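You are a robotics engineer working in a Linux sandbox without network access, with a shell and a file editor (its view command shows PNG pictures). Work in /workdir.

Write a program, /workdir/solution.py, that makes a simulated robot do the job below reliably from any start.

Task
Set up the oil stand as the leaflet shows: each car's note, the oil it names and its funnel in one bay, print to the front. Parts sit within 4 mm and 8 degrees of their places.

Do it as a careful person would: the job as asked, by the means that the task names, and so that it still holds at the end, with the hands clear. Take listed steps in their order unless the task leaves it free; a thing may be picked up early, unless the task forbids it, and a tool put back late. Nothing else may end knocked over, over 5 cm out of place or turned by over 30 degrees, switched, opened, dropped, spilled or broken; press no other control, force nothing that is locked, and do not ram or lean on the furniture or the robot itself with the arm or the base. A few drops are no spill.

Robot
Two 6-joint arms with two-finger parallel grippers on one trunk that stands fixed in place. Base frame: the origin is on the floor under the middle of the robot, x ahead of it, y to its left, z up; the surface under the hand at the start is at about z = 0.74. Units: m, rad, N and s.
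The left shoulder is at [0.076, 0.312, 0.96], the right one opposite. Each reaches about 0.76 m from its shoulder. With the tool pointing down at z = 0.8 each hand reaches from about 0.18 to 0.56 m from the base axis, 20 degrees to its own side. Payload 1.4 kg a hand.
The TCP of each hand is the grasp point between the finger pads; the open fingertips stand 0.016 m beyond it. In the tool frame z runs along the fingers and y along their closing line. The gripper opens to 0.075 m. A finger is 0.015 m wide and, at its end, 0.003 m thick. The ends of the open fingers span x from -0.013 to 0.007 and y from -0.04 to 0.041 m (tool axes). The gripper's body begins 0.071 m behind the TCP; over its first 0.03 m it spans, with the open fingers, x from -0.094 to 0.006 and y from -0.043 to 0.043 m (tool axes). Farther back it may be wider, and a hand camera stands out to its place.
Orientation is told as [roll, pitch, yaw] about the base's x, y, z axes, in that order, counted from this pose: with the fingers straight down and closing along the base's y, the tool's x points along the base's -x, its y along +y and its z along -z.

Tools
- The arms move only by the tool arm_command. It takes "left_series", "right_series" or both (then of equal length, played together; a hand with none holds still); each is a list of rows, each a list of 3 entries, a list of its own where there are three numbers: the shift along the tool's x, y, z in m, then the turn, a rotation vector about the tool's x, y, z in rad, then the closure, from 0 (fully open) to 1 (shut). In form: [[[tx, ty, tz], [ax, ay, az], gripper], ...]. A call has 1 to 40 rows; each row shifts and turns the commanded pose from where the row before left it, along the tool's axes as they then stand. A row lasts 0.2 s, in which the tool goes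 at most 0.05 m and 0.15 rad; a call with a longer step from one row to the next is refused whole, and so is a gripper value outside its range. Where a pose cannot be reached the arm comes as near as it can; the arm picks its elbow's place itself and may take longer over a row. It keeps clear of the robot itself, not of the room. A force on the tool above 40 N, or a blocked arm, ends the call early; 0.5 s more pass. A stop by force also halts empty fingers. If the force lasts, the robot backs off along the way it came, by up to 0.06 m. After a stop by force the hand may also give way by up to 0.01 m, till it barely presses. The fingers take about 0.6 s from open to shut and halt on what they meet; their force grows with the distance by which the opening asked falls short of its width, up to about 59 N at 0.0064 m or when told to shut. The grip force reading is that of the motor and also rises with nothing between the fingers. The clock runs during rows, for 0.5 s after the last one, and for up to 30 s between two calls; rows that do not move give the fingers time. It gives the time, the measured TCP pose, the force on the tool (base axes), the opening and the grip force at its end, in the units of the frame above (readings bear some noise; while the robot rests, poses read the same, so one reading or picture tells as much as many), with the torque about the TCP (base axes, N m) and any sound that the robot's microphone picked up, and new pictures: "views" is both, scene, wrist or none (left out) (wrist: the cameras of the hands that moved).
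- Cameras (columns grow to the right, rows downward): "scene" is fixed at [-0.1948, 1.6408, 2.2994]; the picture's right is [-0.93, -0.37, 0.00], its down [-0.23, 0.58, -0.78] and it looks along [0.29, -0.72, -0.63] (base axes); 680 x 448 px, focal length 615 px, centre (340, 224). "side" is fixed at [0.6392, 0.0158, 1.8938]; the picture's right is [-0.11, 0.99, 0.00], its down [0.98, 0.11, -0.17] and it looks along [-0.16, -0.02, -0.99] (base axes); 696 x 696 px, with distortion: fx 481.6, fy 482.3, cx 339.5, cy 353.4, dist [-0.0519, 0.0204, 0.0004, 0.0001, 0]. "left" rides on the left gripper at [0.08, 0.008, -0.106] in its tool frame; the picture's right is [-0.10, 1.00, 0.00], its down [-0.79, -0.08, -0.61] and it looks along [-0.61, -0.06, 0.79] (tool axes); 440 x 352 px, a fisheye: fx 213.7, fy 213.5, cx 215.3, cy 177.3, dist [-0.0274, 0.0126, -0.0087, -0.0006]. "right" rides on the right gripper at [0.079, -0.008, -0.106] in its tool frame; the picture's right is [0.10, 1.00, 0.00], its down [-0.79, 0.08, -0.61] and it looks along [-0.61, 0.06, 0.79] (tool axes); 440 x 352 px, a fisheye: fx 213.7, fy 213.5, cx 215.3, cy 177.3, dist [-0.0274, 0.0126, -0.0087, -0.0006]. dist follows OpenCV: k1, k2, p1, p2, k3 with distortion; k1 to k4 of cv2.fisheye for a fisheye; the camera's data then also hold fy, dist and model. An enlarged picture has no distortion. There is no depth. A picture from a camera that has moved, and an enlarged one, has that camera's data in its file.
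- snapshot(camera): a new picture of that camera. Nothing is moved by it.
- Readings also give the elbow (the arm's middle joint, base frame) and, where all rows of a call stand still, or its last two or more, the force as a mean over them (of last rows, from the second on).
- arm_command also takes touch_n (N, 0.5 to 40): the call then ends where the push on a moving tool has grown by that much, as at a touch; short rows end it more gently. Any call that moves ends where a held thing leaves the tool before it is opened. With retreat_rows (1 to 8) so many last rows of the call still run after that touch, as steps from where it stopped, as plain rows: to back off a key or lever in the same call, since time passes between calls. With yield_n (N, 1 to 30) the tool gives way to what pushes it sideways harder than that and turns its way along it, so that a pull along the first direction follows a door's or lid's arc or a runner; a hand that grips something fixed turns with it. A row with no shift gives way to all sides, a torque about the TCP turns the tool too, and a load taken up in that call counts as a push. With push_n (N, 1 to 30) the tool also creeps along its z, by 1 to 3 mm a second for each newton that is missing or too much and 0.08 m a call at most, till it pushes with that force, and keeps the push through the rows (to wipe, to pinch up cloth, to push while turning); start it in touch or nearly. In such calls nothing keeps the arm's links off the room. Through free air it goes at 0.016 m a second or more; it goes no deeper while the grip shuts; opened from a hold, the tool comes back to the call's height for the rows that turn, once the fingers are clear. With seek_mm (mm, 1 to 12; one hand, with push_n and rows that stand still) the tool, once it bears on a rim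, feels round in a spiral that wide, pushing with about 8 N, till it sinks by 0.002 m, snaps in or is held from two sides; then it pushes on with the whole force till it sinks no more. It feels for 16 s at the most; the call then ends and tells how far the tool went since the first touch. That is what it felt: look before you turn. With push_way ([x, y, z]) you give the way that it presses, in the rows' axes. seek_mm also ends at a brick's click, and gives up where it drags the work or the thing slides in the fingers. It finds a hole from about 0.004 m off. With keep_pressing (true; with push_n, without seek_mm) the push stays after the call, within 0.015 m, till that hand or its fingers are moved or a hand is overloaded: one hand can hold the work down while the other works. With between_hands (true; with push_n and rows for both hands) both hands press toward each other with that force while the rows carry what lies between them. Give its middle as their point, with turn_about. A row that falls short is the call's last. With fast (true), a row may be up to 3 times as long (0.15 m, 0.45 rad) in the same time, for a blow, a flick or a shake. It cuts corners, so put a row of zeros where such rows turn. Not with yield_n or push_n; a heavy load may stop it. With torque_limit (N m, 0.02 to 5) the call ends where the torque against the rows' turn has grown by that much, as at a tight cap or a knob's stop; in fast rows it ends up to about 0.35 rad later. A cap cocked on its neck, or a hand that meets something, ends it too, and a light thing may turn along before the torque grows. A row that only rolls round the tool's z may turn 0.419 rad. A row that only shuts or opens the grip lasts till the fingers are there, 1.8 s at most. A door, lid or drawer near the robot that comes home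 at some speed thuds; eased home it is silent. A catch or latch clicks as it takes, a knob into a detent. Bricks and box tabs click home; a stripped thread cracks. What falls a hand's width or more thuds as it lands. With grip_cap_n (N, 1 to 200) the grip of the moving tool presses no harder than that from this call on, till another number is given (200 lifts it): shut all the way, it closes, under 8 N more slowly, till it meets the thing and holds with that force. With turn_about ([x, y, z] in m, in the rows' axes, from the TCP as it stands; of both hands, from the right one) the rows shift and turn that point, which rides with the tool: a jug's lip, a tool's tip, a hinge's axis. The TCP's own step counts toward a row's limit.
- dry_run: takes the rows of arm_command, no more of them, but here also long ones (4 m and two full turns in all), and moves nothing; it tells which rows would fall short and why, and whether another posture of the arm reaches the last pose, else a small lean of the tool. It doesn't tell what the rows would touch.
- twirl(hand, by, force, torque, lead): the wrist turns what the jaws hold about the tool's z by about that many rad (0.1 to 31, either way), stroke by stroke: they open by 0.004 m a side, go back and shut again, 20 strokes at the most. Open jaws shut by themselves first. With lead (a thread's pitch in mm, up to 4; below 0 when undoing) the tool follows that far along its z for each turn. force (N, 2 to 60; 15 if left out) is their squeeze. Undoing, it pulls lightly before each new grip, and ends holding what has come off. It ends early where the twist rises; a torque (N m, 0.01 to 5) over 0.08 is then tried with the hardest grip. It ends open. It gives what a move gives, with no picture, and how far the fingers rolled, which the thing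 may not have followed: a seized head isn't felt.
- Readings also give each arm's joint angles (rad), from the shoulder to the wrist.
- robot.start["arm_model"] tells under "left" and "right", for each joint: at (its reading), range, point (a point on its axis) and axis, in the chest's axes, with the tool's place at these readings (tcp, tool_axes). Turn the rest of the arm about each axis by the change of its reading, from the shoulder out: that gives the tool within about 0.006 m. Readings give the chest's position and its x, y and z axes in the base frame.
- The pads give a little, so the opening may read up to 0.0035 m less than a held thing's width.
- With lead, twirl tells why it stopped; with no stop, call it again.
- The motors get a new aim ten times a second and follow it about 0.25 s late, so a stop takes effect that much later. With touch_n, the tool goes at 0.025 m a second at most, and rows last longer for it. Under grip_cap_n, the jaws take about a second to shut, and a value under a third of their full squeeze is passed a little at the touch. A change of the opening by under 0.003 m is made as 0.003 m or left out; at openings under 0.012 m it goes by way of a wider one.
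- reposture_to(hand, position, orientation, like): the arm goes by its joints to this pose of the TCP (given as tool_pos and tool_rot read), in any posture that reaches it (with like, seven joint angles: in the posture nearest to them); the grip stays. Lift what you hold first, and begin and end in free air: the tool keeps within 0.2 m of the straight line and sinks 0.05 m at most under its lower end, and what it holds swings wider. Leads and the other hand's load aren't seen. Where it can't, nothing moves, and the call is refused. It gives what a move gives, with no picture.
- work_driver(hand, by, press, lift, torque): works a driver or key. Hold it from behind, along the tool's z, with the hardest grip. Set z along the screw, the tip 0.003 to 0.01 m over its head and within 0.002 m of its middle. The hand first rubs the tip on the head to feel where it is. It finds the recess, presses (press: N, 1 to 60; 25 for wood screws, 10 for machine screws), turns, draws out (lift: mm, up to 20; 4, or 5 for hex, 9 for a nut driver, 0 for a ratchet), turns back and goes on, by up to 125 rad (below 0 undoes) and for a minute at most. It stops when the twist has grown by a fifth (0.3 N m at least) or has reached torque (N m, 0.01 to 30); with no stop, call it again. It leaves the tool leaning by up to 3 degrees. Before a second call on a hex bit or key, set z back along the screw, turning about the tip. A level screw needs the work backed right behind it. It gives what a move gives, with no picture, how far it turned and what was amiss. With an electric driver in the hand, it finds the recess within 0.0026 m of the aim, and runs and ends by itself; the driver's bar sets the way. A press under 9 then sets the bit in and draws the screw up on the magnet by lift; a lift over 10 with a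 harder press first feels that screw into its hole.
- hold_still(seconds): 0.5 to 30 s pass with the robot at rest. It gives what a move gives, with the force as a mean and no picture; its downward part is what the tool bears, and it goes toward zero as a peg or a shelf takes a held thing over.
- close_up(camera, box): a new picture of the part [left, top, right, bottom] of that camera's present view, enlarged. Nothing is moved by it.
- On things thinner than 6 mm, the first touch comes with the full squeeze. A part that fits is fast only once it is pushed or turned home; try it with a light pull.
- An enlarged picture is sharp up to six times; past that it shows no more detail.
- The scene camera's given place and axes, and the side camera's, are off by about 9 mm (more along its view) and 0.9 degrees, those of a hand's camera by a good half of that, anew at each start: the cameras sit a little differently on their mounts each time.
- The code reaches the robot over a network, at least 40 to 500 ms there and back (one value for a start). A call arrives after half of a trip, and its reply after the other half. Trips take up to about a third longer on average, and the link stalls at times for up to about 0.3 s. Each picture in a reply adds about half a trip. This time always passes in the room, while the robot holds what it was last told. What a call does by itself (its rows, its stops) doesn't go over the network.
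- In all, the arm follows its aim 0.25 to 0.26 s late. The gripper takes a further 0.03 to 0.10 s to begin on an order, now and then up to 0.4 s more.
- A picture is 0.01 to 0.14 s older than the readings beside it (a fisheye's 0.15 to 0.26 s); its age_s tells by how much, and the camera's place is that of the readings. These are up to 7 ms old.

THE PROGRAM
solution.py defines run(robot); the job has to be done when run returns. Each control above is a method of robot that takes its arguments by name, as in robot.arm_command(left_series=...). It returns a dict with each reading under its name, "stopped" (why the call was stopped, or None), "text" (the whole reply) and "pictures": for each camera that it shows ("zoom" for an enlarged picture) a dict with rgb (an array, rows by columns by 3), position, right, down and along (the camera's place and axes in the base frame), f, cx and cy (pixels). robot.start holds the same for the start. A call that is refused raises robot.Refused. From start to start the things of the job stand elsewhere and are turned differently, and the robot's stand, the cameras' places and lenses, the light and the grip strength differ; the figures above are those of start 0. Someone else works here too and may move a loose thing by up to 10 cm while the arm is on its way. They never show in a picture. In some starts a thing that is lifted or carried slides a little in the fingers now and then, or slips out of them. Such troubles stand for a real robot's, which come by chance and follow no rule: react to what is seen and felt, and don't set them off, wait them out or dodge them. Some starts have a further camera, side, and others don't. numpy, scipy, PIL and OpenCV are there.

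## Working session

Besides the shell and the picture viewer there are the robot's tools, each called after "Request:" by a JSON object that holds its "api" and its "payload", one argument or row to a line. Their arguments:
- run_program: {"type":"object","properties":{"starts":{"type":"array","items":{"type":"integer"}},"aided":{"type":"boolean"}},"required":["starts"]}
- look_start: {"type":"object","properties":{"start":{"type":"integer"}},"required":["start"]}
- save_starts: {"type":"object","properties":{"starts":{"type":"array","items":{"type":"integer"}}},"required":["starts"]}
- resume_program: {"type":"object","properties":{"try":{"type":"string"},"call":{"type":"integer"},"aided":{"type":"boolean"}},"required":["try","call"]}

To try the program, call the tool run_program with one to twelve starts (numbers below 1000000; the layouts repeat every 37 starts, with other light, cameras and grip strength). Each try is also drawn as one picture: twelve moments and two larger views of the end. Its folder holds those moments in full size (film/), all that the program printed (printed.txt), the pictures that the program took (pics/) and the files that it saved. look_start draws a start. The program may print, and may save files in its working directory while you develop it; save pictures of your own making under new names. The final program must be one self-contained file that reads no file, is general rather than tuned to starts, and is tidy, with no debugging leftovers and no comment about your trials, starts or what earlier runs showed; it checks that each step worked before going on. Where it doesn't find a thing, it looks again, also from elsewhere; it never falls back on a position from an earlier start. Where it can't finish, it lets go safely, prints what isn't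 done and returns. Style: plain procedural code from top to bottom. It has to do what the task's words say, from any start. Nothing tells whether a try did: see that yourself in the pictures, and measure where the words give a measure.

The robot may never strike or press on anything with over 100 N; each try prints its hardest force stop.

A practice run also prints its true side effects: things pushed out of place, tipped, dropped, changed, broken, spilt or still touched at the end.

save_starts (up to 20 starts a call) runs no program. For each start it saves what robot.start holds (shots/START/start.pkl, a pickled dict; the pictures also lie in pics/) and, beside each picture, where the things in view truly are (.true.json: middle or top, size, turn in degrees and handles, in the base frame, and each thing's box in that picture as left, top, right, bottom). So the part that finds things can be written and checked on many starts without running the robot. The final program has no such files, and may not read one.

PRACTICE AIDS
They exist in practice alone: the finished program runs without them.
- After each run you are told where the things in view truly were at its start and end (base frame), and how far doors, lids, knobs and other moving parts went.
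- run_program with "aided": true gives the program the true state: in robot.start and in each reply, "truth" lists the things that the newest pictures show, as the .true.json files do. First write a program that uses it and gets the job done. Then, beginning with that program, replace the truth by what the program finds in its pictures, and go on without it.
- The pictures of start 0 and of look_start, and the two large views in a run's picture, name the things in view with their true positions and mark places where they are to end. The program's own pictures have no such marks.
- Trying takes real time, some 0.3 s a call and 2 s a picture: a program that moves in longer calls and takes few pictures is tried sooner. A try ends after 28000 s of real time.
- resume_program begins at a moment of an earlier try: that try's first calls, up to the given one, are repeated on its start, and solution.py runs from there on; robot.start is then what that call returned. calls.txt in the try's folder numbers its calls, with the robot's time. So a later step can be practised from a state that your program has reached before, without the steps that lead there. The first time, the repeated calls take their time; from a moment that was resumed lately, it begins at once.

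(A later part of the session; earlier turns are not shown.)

```bash
cd /workdir && sed -n 520,1040p solution.py
```

```text
    outward = plane * np.sign((plane * E[:, 6:9]).sum(1))[:, None]
    normal *= np.sign(((project(pic, E[:, :3] + 1e-4 * outward) - uv) * normal).sum(1))[:, None]
    return E[:, :3], uv, normal, E[:, 15]


def find_edges(pic, uv, normal, tones, reach):
    """Along each normal: how far off the likeliest edge of the right colour is, and how clear it is."""
    t = np.arange(-reach - 2.0, reach + 2.1, 0.5 if reach < 6 else 1.0)
    gap = int(round(1 / (t[1] - t[0])))
    line = uv[:, None] + t[:, None] * normal[:, None]
    side = (normal[:, ::-1] * (1, -1))[:, None]
    colour = sum(sample(pic.rgb, line + s * side) for s in (-1, 0, 1)) / 3
    tone = tone_of(pic, colour, tones[:, None])
    middle = slice(2 * gap, -2 * gap)
    slope = np.linalg.norm(colour[:, 3 * gap:-gap] - colour[:, gap:-3 * gap], axis=-1)
    clear = np.clip(tone[:, :-4 * gap] - tone[:, 4 * gap:], 0, 1) * np.clip((slope - 3) / 12, 0, 1)
    clear *= sample(pic.free, line[:, middle])
    clear[:, 1:-1] *= (slope[:, 1:-1] >= slope[:, 2:]) & (slope[:, 1:-1] >= slope[:, :-2])
    t = t[middle]
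    k = 1 + (clear * np.exp(-(t / reach) ** 2))[:, 1:-1].argmax(1)
    rows = np.arange(len(k))
    a, b, c = slope[rows, k - 1], slope[rows, k], slope[rows, k + 1]
    return t[k] + np.clip(0.5 * (a - c) / np.minimum(a - 2 * b + c, -1e-6), -1, 1) / gap, clear[rows, k]


def fit(pics, form, T, spread, about=None, others=(), reaches=(6, 4, 3, 2, 2)):
    """Lay a shape's edges on those in the pictures. It may move by about `spread` in the frame `about`.

    Gives the pose, the share of its edges that were met, their number, and the information matrix."""
    about = T if about is None else about
    own, x = inv(about) @ T, np.zeros(6)
    for reach in reaches:
        frame, found = about @ step(x * spread), []
        for pic in pics:
            points, uv, normal, tones = seen_edges(pic, form, frame @ own, others)
            if len(points):
                offset, clear = find_edges(pic, uv, normal, tones, reach)
                found.append((pic, apply(inv(frame), points), uv + offset[:, None] * normal, normal, clear))
        if sum(len(f[1]) for f in found) < 8:
            return SimpleNamespace(T=T, met=0.0, count=0, info=np.zeros((6, 6)))
        clear = np.concatenate([f[4] for f in found])
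        for width in (1.0, 0.7, 0.5):
            trials = about @ step((x + np.vstack([np.zeros(6), 1e-3 * np.eye(6)])) * spread)
            miss = np.hstack([((project(pic, apply(trials, points)) - goal) * normal).sum(-1)
                              for pic, points, goal, normal, _ in found])
            J = (miss[1:] - miss[0]).T * 1e3
            weight = clear / (1 + (miss[0] / (width * max(reach - 0.7, 1))) ** 2) ** 2
            weight *= min(1, 80 / max(weight.sum(), 1)) / (0.3 * reach) ** 2
            H = J.T @ (J * weight[:, None])
            x -= np.linalg.solve(H + np.eye(6), J.T @ (weight * miss[0]) + x)
    met = np.minimum(2 * clear, 1) * np.exp(-(miss[0] / 1.2) ** 2)
    return SimpleNamespace(T=about @ step(x * spread) @ own, met=met.mean(), count=len(met), info=H / np.outer(spread, spread))


# ---------------------------------------------------------------- where the hands truly are
# The joint readings are off by some degrees. Every picture of the stand tells where the hand truly
# was, and a model of the arm (place of its base, joint offsets, slack at the tool) is fitted to that.

AHEAD = vec(0.48, 0.0, 0.74)
MODEL_SPREAD = vec(0.08, 0.1, 0.01, 0.005, 0.005, 0.05, 0.02, 0.02, 0.02, 0.055, 0.045, 0.035,
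                   0.0007, 0.0007, 0.0007, 0.005, 0.005, 0.005)
MODEL_SLACK = vec(0.0007, 0.0007, 0.0007, 0.003, 0.003, 0.003)
STAND, BENCH_SPOTS = stand_shape(), dots(np.arange(-0.26, 0.17, 0.01), np.arange(-0.3, 0.3, 0.01), [0])


def new_arm(start, hand):
    raw = start["pictures"][hand]
    U, _, V = np.linalg.svd(np.c_[raw["right"], raw["down"], raw["along"]])
    aim = read_pose(start, hand)
    return SimpleNamespace(hand=hand, aim=aim, q=read_joints(start, hand), closure=0.0, width=start[hand + "_gripper_width"],
                           mount=inv(aim) @ pose(U @ V, raw["position"]), mounts=[], model=np.zeros(18), sightings=[],
                           bias=np.eye(4), sag=np.zeros(6), held=None)


def base_of(model):
    return step(model[..., :6]) @ shift(-AHEAD)


def modelled(hand, model, q):
    return base_of(model) @ forward(hand, q + model[..., 6:12]) @ step(model[..., 12:])


def tool_at(arm, q):
    """The tool's true pose at these joint readings."""
    return arm.bias @ modelled(arm.hand, arm.model, q)


def joints_for(arm, T):
    """The readings at which the tool is truly at T, and how far they stay within the joints' ranges."""
    q, room = inverse(arm.hand, inv(arm.bias @ base_of(arm.model)) @ T @ inv(step(arm.model[12:])))
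    q = q - arm.model[6:12]
    return q, np.minimum(room, np.minimum(q - LOW, HIGH - q).min(-1))


def refit_model(arm):
    q, seen, root = (np.array(column) for column in zip(*arm.sightings))
    x = arm.model / MODEL_SPREAD
    for width in (30, 10, 5, 4):
        models = (x + np.vstack([np.zeros(18), 1e-3 * np.eye(18)])) * MODEL_SPREAD
        miss = (root @ unstep(inv(seen) @ modelled(arm.hand, models[:, None], q))[..., None])[..., 0]
        miss = (miss / np.sqrt(1 + (miss[0] ** 2).sum(1) / width ** 2)[:, None]).reshape(19, -1)
        J = (miss[1:] - miss[0]).T * 1e3
        x -= np.linalg.solve(J.T @ J + np.eye(18), J.T @ miss[0] + x)
    arm.model = x * MODEL_SPREAD


def place_picture(arm, pic, tool):
    """Give a picture the tool's pose, and read the bench's colour from it."""
    pic.tool, pic.T = tool, tool @ arm.mount
    uv = project(pic, BENCH_SPOTS[(np.abs(BENCH_SPOTS[:, :2]) > (0.09, 0.14)).any(1)])[None]
    colours = sample(pic.rgb, uv)[sample(pic.free, uv) > 0]
    if len(colours) > 30:
        arm.bench = np.maximum(np.median(colours, 0), 10)
    pic.bench = arm.bench


def fit_mount(arm, pic):
    """Correct the camera's place on the hand by the outlines of the fingers."""
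    form, spread = finger_shape(arm.width), vec(0.006, 0.006, 0.006, 0.008, 0.008, 0.008)
    T = pic.tool
    if not arm.mounts:
        T = home_in([pic], form["marks"], T, spread * vec(1, 1, 1, 0, 0, 0), pic.T, 600)
    found = fit([pic], form, T, spread, T @ inv(pic.tool) @ pic.T, reaches=(5, 4, 3, 2, 2, 2))
    if found.met > 0.6:
        arm.mounts.append(inv(found.T) @ pic.T)
        mount = arm.mount @ step(unstep(inv(arm.mount) @ np.array(arm.mounts)).mean(0))
        arm.sightings = [(q, seen @ arm.mount @ inv(mount), root) for q, seen, root in arm.sightings]
        arm.mount = mount


def sight_stand(arm, pic, others):
    """Find the stand in a picture, and let the arm's model learn from it."""
    def trial(T, spread, reaches):
        found = fit([pic], STAND, T, spread, pic.tool, others, reaches)
        return found if found.count > 40 else SimpleNamespace(met=0.0)
    near, far = vec(0.004, 0.004, 0.004, 0.02, 0.02, 0.02), vec(0.012, 0.012, 0.012, 0.06, 0.06, 0.06)
    wide = vec(0.06, 0.08, 0.01, 0.04, 0.04, 0.1) / (1 + min(len(arm.sightings), 4))
    found = trial(np.eye(4), near, (6, 4, 3, 2, 2))
    for _ in range(2 if arm.sightings else 5):
        if found.met < 0.58 and (found.met < 0.45 or len(arm.sightings) < 4):
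            T = home_in([pic], STAND["marks"], np.eye(4), wide, count=1000)
            found = max(found, trial(T, far, (8, 6, 5, 4, 3, 3, 2, 2)), key=lambda f: f.met)
    if found.met > 0.42:
        pic.seen = inv(found.T) @ pic.T
        pic.info = np.linalg.inv(np.linalg.inv(found.info + 1e-3 * np.eye(6)) + np.diag(MODEL_SLACK ** 2))
        arm.sightings.append((pic.q, pic.seen @ inv(arm.mount), np.linalg.cholesky(pic.info).T))
        refit_model(arm)


def best_tool(arm, pic):
    """Where the tool was for a picture, by the arm's model and the stand in that picture together."""
    tool = modelled(arm.hand, arm.model, pic.q)
    if pic.seen is None:
        return tool
    return tool @ step(MODEL_SLACK ** 2 * (pic.info @ unstep(inv(tool) @ pic.seen @ inv(arm.mount))))


# ---------------------------------------------------------------- room and routes

FAR = 0.03
JOINT_WEIGHTS = vec(1, 1, 0.8, 0.5, 0.4, 0.3)
SURROUNDINGS = neighbours() + [(np.eye(4), STAND["solids"])]
CROSSBEAM = np.array([solid(25, 0, 798, 862, 141, 420), solid(-50, 0, 862, 1800, 45, 45, 45)])
UNSEEN = np.eye(4), np.array([solid(0, 0, 0, 150, 300, 450)])
LINK_BALLS = {2: vec(*[(0, 0, z, 52) for z in range(0, 220, 40)]) * MM,
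              3: vec((0, -18, 0, 42), (0, 18, 0, 42), (0, 0, -35, 36)) * MM,
              4: vec(*[(x, 0, 0, 38) for x in (-42, -14, 14, 42)]) * MM}


def gaps(bodies, balls):
    """How far each ball (middle, radius) is from the nearest body, up to FAR."""
    flat = balls.reshape(-1, 4)
    gap = np.full(len(flat), FAR)
    for T, solids in bodies:
        p, reach = apply(inv(T), flat[:, :3]), flat[:, 3] + FAR
        near = np.arange(len(flat))
        for i in (2, 0, 1):
            low, high = (solids[:, i] - solids[:, 3 + i]).min(), (solids[:, i] + solids[:, 3 + i]).max()
            near = near[np.abs(p[near, i] - (low + high) / 2) < (high - low) / 2 + reach[near]]
        dx, dy, dz = np.moveaxis(np.abs(p[near, None] - solids[:, :3]) - solids[:, 3:6] + solids[:, 6:] * (1, 1, 0), -1, 0)
        across = corner_gap(dx, dy) - solids[:, 6]
        gap[near] = np.minimum(gap[near], corner_gap(across, dz).min(1) - flat[near, 3])
    return gap.reshape(balls.shape[:-1])


def corner_gap(a, b):
    return np.hypot(np.maximum(a, 0), np.maximum(b, 0)) + np.minimum(np.maximum(a, b), 0)


def carried(T, balls):
    points = apply(T, balls[:, :3])
    return np.concatenate([points, np.broadcast_to(balls[:, 3:], points.shape[:-1] + (1,))], -1)


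def skin_balls(thing, T=np.eye(4)):
    return np.insert(apply(T, thing.form["skin"]), 3, 0.0, axis=-1)


def arm_balls(arm, q, own):
    """The balls of the arm's links, the forearm's first, and then those given in the tool's frame."""
    frames = arm.bias @ base_of(arm.model) @ np.array(joint_frames(arm.hand, q + arm.model[6:12]))
    return np.concatenate([carried(frames[k], balls) for k, balls in LINK_BALLS.items()]
                          + [carried(frames[6] @ step(arm.model[12:]), own)], -2)


def own_balls(arm):
    balls = hand_balls(arm.width)
    return np.vstack([balls, skin_balls(arm.held, arm.held.in_hand)]) if arm.held else balls


def room(arm, q, bodies, own):
    """The arm's clearances in each posture: from each of the bodies, and of the hand from its own forearm."""
    balls = arm_balls(arm, q, own)
    outlying = np.flatnonzero(np.hypot(own[:, 0], own[:, 1]) > 0.055) - len(own)
    fore, hand = balls[..., None, :len(LINK_BALLS[2]), :], balls[..., outlying, None, :]
    to_self = np.linalg.norm(fore[..., :3] - hand[..., :3], axis=-1) - fore[..., 3] - hand[..., 3] + 0.02
    return np.stack([gaps([body], balls).min(-1) for body in bodies] + [to_self.min((-1, -2), initial=FAR)], -1)


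def bodies_of(job, *left_out):
    names = [t.name for t in left_out if t]
    return [(t.T, t.form["solids"]) for t in job.things.values() if t.T is not None and t.name not in names]


def trunk_pose(job):
    """The robot's base frame. The fingertips' readings tell it best."""
    offsets = [seen[:3, 3] - forward(arm.hand, q)[:3, 3] for arm in job.arms.values() for q, seen, _ in arm.sightings[:8]]
    return shift(np.mean(offsets, 0) if offsets else -AHEAD)


def scenery(job, *left_out):
    return SURROUNDINGS + [(job.trunk, CROSSBEAM)] + bodies_of(job, *left_out)


def other_arm(job, arm):
    return next(other for other in job.arms.values() if other is not arm)


def as_solids(balls):
    return balls[:, (0, 1, 2, 3, 3, 3, 3)]


def arm_body(arm, margin=0.0, sinking=0.0):
    """An arm as a body, with a margin all round and room to sink."""
    balls = arm_balls(arm, arm.q, hand_balls(arm.width))
    return np.eye(4), as_solids(balls[balls[:, 3] > 0.011] + (0, 0, 0, margin)) + sinking / 2 * vec(0, 0, -1, 0, 0, 1, 0)


def obstacles(job, arm, sinking=0.0):
    return scenery(job, arm.held) + [arm_body(other_arm(job, arm), 0.03, sinking)] + ([UNSEEN] if job.searching else [])


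def between(a, b, grain=0.025):
    return np.linspace(a, b, 2 + int(np.abs(b - a).max() / grain))


def route(job, arm, goal):
    """Postures up to the goal, to each of which the arm can go straight by its joints, or None.

    The shortest chain through random postures is checked; a spot that is not free makes all ways near it dearer."""
    bodies, own = obstacles(job, arm), own_balls(arm)
    ends = np.array([arm.q, goal])
    end_tools, end_room = tool_at(arm, ends), room(arm, ends, bodies, own)
    up = arm.held.in_hand[:3, 2] if arm.held and arm.held.kind in UPRIGHT else None

    def free(q):
        tools = tool_at(arm, q)
        far, angle = apart(tools[:, None, None], end_tools[:, None])
        needed = np.minimum(end_room + 0.3 * far, 0) + 0.7 * np.maximum(end_room, 0) - 0.001 + 0.06 * far + 0.006 * angle
        ok = (room(arm, q, bodies, own) > np.minimum(needed.min(1), 0.02)).all(1)
        return ok if up is None else ok & (tools[:, 2, :3] @ up > min(0.85, (end_tools[:, 2, :3] @ up).min() - 0.1))

    if free(between(*ends)).all():
        return [goal]
    for count, scatter in ((400, 1.0), (1500, 1.3), (2500, 1.8)):
        away = [shift(d * way) @ T for T in end_tools for d in (0.02, 0.04, 0.07, 0.11)
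                for way in (Z, -T[:3, 2], unit(Z - T[:3, 2]), unit(Z - 2 * X))]
        line = tool_at(arm, ends[0] + np.clip(RANDOM.uniform(-0.3, 1.3, (count, 1)), 0, 1) * (ends[1] - ends[0]))
        noise = RANDOM.normal(size=(count, 6)) * vec(0.07, 0.07, 0.06, 0.25, 0.25, 0.35)
        noise *= RANDOM.uniform(0.2, scatter, (count, 1))
        tools = pose(spin(noise[:, 3:])[:, :3, :3] @ line[:, :3, :3], line[:, :3, 3] + noise[:, :3] + (-0.02, 0, 0.08))
        q, slack = joints_for(arm, np.concatenate([away, tools]))
        nodes = np.vstack([ends, q[slack > 0.05][free(q[slack > 0.05])][:400]])
        length = np.linalg.norm((nodes[:, None] - nodes) * JOINT_WEIGHTS, axis=-1)
        cost, checked = length + 0.12, np.zeros(length.shape, bool)
        for _ in range(count // 8):
            before = dijkstra(cost, indices=1, return_predecessors=True)[1]
            if before[0] < 0:
                break
            chain = [0]
            while chain[-1] != 1:
                chain.append(before[chain[-1]])
            for i, j in zip(chain, chain[1:]):
                q = between(nodes[i], nodes[j])
                bad = [] if checked[i, j] else q[~free(q)]
                checked[i, j] = checked[j, i] = True
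                if len(bad):
                    far = np.linalg.norm((nodes - bad[len(bad) // 2]) * JOINT_WEIGHTS, axis=1)
                    cost += 0.15 * np.exp((length - far - far[:, None]) / 0.03) * ~checked
                    cost[i, j] = cost[j, i] = 0
                    break
            else:
                return list(nodes[chain[1:]])
    return None


def in_view(pic, cameras, points):
    """For cameras like the picture's at these poses: how well each point would show, from 0 to 1."""
    v = apply(inv(cameras), points)
    inner = cv2.erode(pic.free, np.ones((15, 15), np.uint8), borderValue=0)
    return sample(inner, to_pixels(pic, v)) * np.minimum(0.2 / np.linalg.norm(v, axis=-1), 1)


def hidden_from(eyes, points, bodies):
    """For each eye, which of the points the bodies hide from it."""
    return blocked(np.tile(points, (len(eyes), 1)), np.repeat(eyes, len(points), 0), bodies).reshape(len(eyes), len(points))


def viewpoints(job, arm, points, screens, earlier, toward):
    """Postures, the best first, that show the points and the stand, and from other sides than earlier pictures.

    The points may be wanted from the side that they look toward."""
    eyes = points[RANDOM.integers(len(points), size=8000)] + RANDOM.normal(size=(8000, 3)) * (0.13, 0.13, 0)
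    eyes[:, 2] = RANDOM.uniform(0.15, 0.42, 8000)
    facing = spin(RANDOM.normal(size=(8000, 3)) * (0.5, 0.5, 0)) @ turn(Z, RANDOM.uniform(-np.pi, np.pi, 8000))
    q, slack = joints_for(arm, shift(eyes) @ facing @ pose(DOWN) @ shift(-arm.mount[:3, 3]))
    q = q[slack > 0.12]
    cameras = tool_at(arm, q) @ arm.mount
    ways = unit(cameras[:, None, :3, 3] - points)
    worth = in_view(arm.pic, cameras, points) * np.clip(2 * ways[..., 2], 0, 1) * np.exp(2 * ways @ toward)
    for pic in earlier:
        alike = np.exp(3 * ((ways * unit(pic.T[:3, 3] - points)).sum(-1) - 1))
        worth *= 1 - (0.3 + 0.7 * alike) * in_view(pic, pic.T, points)
    score = worth.mean(1) * (0.15 + (in_view(arm.pic, cameras, STAND["marks"][::4, :3]) > 0).mean(1) ** 2)
    for seen in arm.sightings[-8:]:
        score *= 1 - 0.5 * np.exp(-((q - seen[0]) ** 2).sum(1) / 0.7)
    score *= np.exp(-0.06 * np.abs(q - arm.q).sum(1))
    best = np.argsort(-score)[:600]
    bodies = obstacles(job, arm, 0.11 if other_arm(job, arm).held else 0)
    best = best[room(arm, q[best], bodies, own_balls(arm)).min(1) > 0.025][:80]
    shown = (worth[best] * ~hidden_from(cameras[best, :3, 3], points, screens)).sum(1) / (worth[best].sum(1) + 1e-9)
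    return q[best[np.argsort(-score[best] * shown ** 2)]]


# ---------------------------------------------------------------- moving and looking

PLAY, STIFFNESS = np.radians((0.2, 0.3, 0.2, 0.12, 0.22, 0.2)), vec(80, 80, 80, 10, 10, 10)
WEIGHT = {"tray": 1.6, "rail": 1.3, "funnel": 0.2, "bottle": 2.6, "note": 0.1}


class Setback(Exception):
    """A step did not work."""


def insist(action, *arguments):
    """Do something, and after a setback once or twice more."""
    for _ in range(2):
        try:
            return action(*arguments)
        except Setback as setback:
            print(setback)
    return action(*arguments)


def aimed_joints(arm):
    return inverse(arm.hand, arm.aim)[0]


def timed(arm, q, pace):
    """Tool poses, one for each row, along a close chain of postures, starting and ending gently."""
    T = forward(arm.hand, q)
    far, angle = apart(T[:-1], T[1:])
    length = np.r_[0, np.cumsum(np.maximum.reduce([far / 0.045, angle / 0.14, np.abs(np.diff(q, axis=0)).max(1) / 0.16]))]
    t = np.linspace(0, 1, int(1.5 * length[-1] / pace) + 3)[1:]
    return forward(arm.hand, np.array([np.interp(t * t * (3 - 2 * t) * length[-1], length, joint) for joint in q.T]).T)


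def send(job, arm, poses, **options):
    """Command the tool through these poses, as the robot reckons them. It takes rows to four decimals."""
    for i in range(0, len(poses), 40):
        aim, rows = arm.aim, []
        for T in poses[i:i + 40]:
            d = unstep(inv(aim) @ T).round(4)
            aim = aim @ step(d)
            rows.append([d[:3].tolist(), d[3:].tolist(), arm.closure])
        try:
            reply = job.robot.arm_command(**{arm.hand + "_series": rows}, **options)
        except job.robot.Refused as refusal:
            raise Setback(f"the {arm.hand} arm refused a move: {refusal}") from refusal
        arm.aim, arm.q, arm.width = aim, read_joints(reply, arm.hand), reply[arm.hand + "_gripper_width"]
        if arm.held:
            arm.held.T = tool_at(arm, arm.q) @ arm.held.in_hand
        if reply["stopped"] or "out of reach" in reply["text"]:
            arm.aim = read_pose(reply, arm.hand)
            raise Setback(f"the {arm.hand} arm ended early: {reply['stopped'] or 'out of reach'}")
    return reply


def give(arm, q):
    """How far the joints give under the held thing's weight."""
    if not arm.held:
        return 0.0
    frames = joint_frames(arm.hand, q + arm.model[6:12])
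    middle = middle_of(arm.held, frames[6] @ arm.held.in_hand)
    levers = [np.cross(F[:, :3, axis], middle - F[:, :3, 3])[:, 2] for F, axis in zip(frames, (2, 1, 1, 1, 0, 2))]
    return -WEIGHT[arm.held.kind] * np.array(levers).T / STIFFNESS


def follow(job, arm, chains, pace, touching=False):
    """Go along close chains of postures. Each joint is led by its load, its friction's play and the sag seen so far."""
    aim, poses = aimed_joints(arm), []
    for chain in chains:
        lead = arm.sag - give(arm, chain) + PLAY * np.clip(np.gradient(chain, axis=0) * len(chain) / 0.002, -1, 1)
        aims = np.vstack([aim, np.clip(chain + lead, LOW, HIGH)[1:]])
        poses.append(timed(arm, aims, pace))
        aim = aims[-1]
    send(job, arm, np.concatenate(poses))
    if not touching:
        arm.sag = np.clip(arm.sag + 0.7 * (chain[-1] - arm.q + aim - (chain + lead)[-1]), -0.06, 0.06)


def swing(job, arm, postures):
    """Go straight by the joints from one posture to the next."""
    follow(job, arm, [between(a, b) for a, b in zip([arm.q, *postures], postures)], 0.6 if arm.held else 1.0)
    arm.bias = np.eye(4)


def travel(job, arm, goal):
    """Go to a posture by a free route, if need be through the room that is left to a thing that has not been found."""
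    postures = route(job, arm, goal) or route(altered(job, searching=False), arm, goal)
    if postures is None:
        raise Setback(f"no free way for the {arm.hand} arm")
    swing(job, arm, postures)


def parked_joints(arm):
    return vec(0.95 * SIDE[arm.hand], -0.2, 1.75, 1.4, 0, 0)


def is_parked(arm):
    return np.abs(arm.q - parked_joints(arm)).max() < 0.05


def park(job, arm):
    if not is_parked(arm) and not arm.held:
        travel(job, arm, parked_joints(arm))


def nearest_joints(arm, T):
    """Readings for tool poses. Where a joint is at its end, the foot of the held thing is still kept in its place."""
    foot, aim = arm.held.in_hand if arm.held else np.eye(4), T
    for _ in range(4):
        q = np.clip(joints_for(arm, aim)[0], LOW + 0.015, HIGH - 0.015)
        aim = shift((T @ foot - tool_at(arm, q) @ foot)[..., :3, 3]) @ aim
    return q


def glide(job, arm, *stops, pace=0.35, touching=False):
    """Go in straight lines through true poses of the tool."""
    chains, t = [], np.linspace(0, 1, 12)[:, None]
    for here, stop in zip([tool_at(arm, arm.q), *stops], stops):
        turning = (here @ spin(t * rotvec(inv(here) @ stop)))[:, :3, :3]
        chains.append(nearest_joints(arm, pose(turning, here[:3, 3] * (1 - t) + stop[:3, 3] * t)))
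    follow(job, arm, chains, pace, touching)


def settle(job, arm, tool, way, points, tolerance):
    """Bring the tool to rest at a true pose, as judged at some points that belong to it.

    Each try comes in along the same way, so that the joints' friction acts alike in all of them."""
    goal = nearest_joints(arm, tool)
    back = nearest_joints(arm, shift(-0.008 * way) @ tool) - goal
    back += PLAY * np.sign(back)
    for _ in range(4):
        follow(job, arm, [between(arm.q, goal + back), between(goal + back, goal)], 0.35)
        miss = apply(tool_at(arm, arm.q) @ inv(tool_at(arm, goal)), points) - points
        if np.linalg.norm(miss * (1, 1, 0.5), axis=1).max() < tolerance:
            break


def look(job, arm):
    """Take a picture with the hand's camera, and learn from it where the hand truly is."""
    pic = new_picture(send(job, arm, [arm.aim], views="wrist")["pictures"][arm.hand])
    pic.hand, pic.q, pic.seen = arm.hand, arm.q, None
    place_picture(arm, pic, modelled(arm.hand, arm.model, arm.q))
    if len(arm.mounts) < 4 and not arm.held:
        fit_mount(arm, pic)
        place_picture(arm, pic, pic.tool)
    arm.pic = pic = blot(pic, [apply(pic.tool, points) for points in hand_hulls(arm.width)])
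    sight_stand(arm, pic, bodies_of(job))
    job.trunk = trunk_pose(job)
    place_picture(arm, pic, best_tool(arm, pic))
    arm.bias = pic.tool @ inv(modelled(arm.hand, arm.model, arm.q))
    if arm.held:
        arm.held.T = pic.tool @ arm.held.in_hand
    return pic


def look_at(job, arm, points, earlier, thing=None, toward=0 * Z):
    """Take a picture of the points, which may lie on a thing, from a new side. Gives a list of it, or an empty one."""
    other = other_arm(job, arm)
    try:
        park(job, other)
        for q in viewpoints(job, arm, points, scenery(job, thing) + [arm_body(other)], earlier, toward)[:5]:
            postures = route(job, arm, q)
            if postures:
                swing(job, arm, postures)
                return [look(job, arm)]
        park(job, arm)
    except Setback as setback:
        print(setback)
    return []


def rise(job, arm):
    """From wherever the hand starts, go up clear of the bench and out to its side."""
    above, slack = inverse(arm.hand, shift(max(1.0 - arm.aim[2, 3], 0) * Z) @ arm.aim)
    swing(job, arm, [above if slack > 0 else arm.q - vec(0, 0.45, 0, 0, 0, 0), parked_joints(arm)])


def find_stand(job, arm):
```

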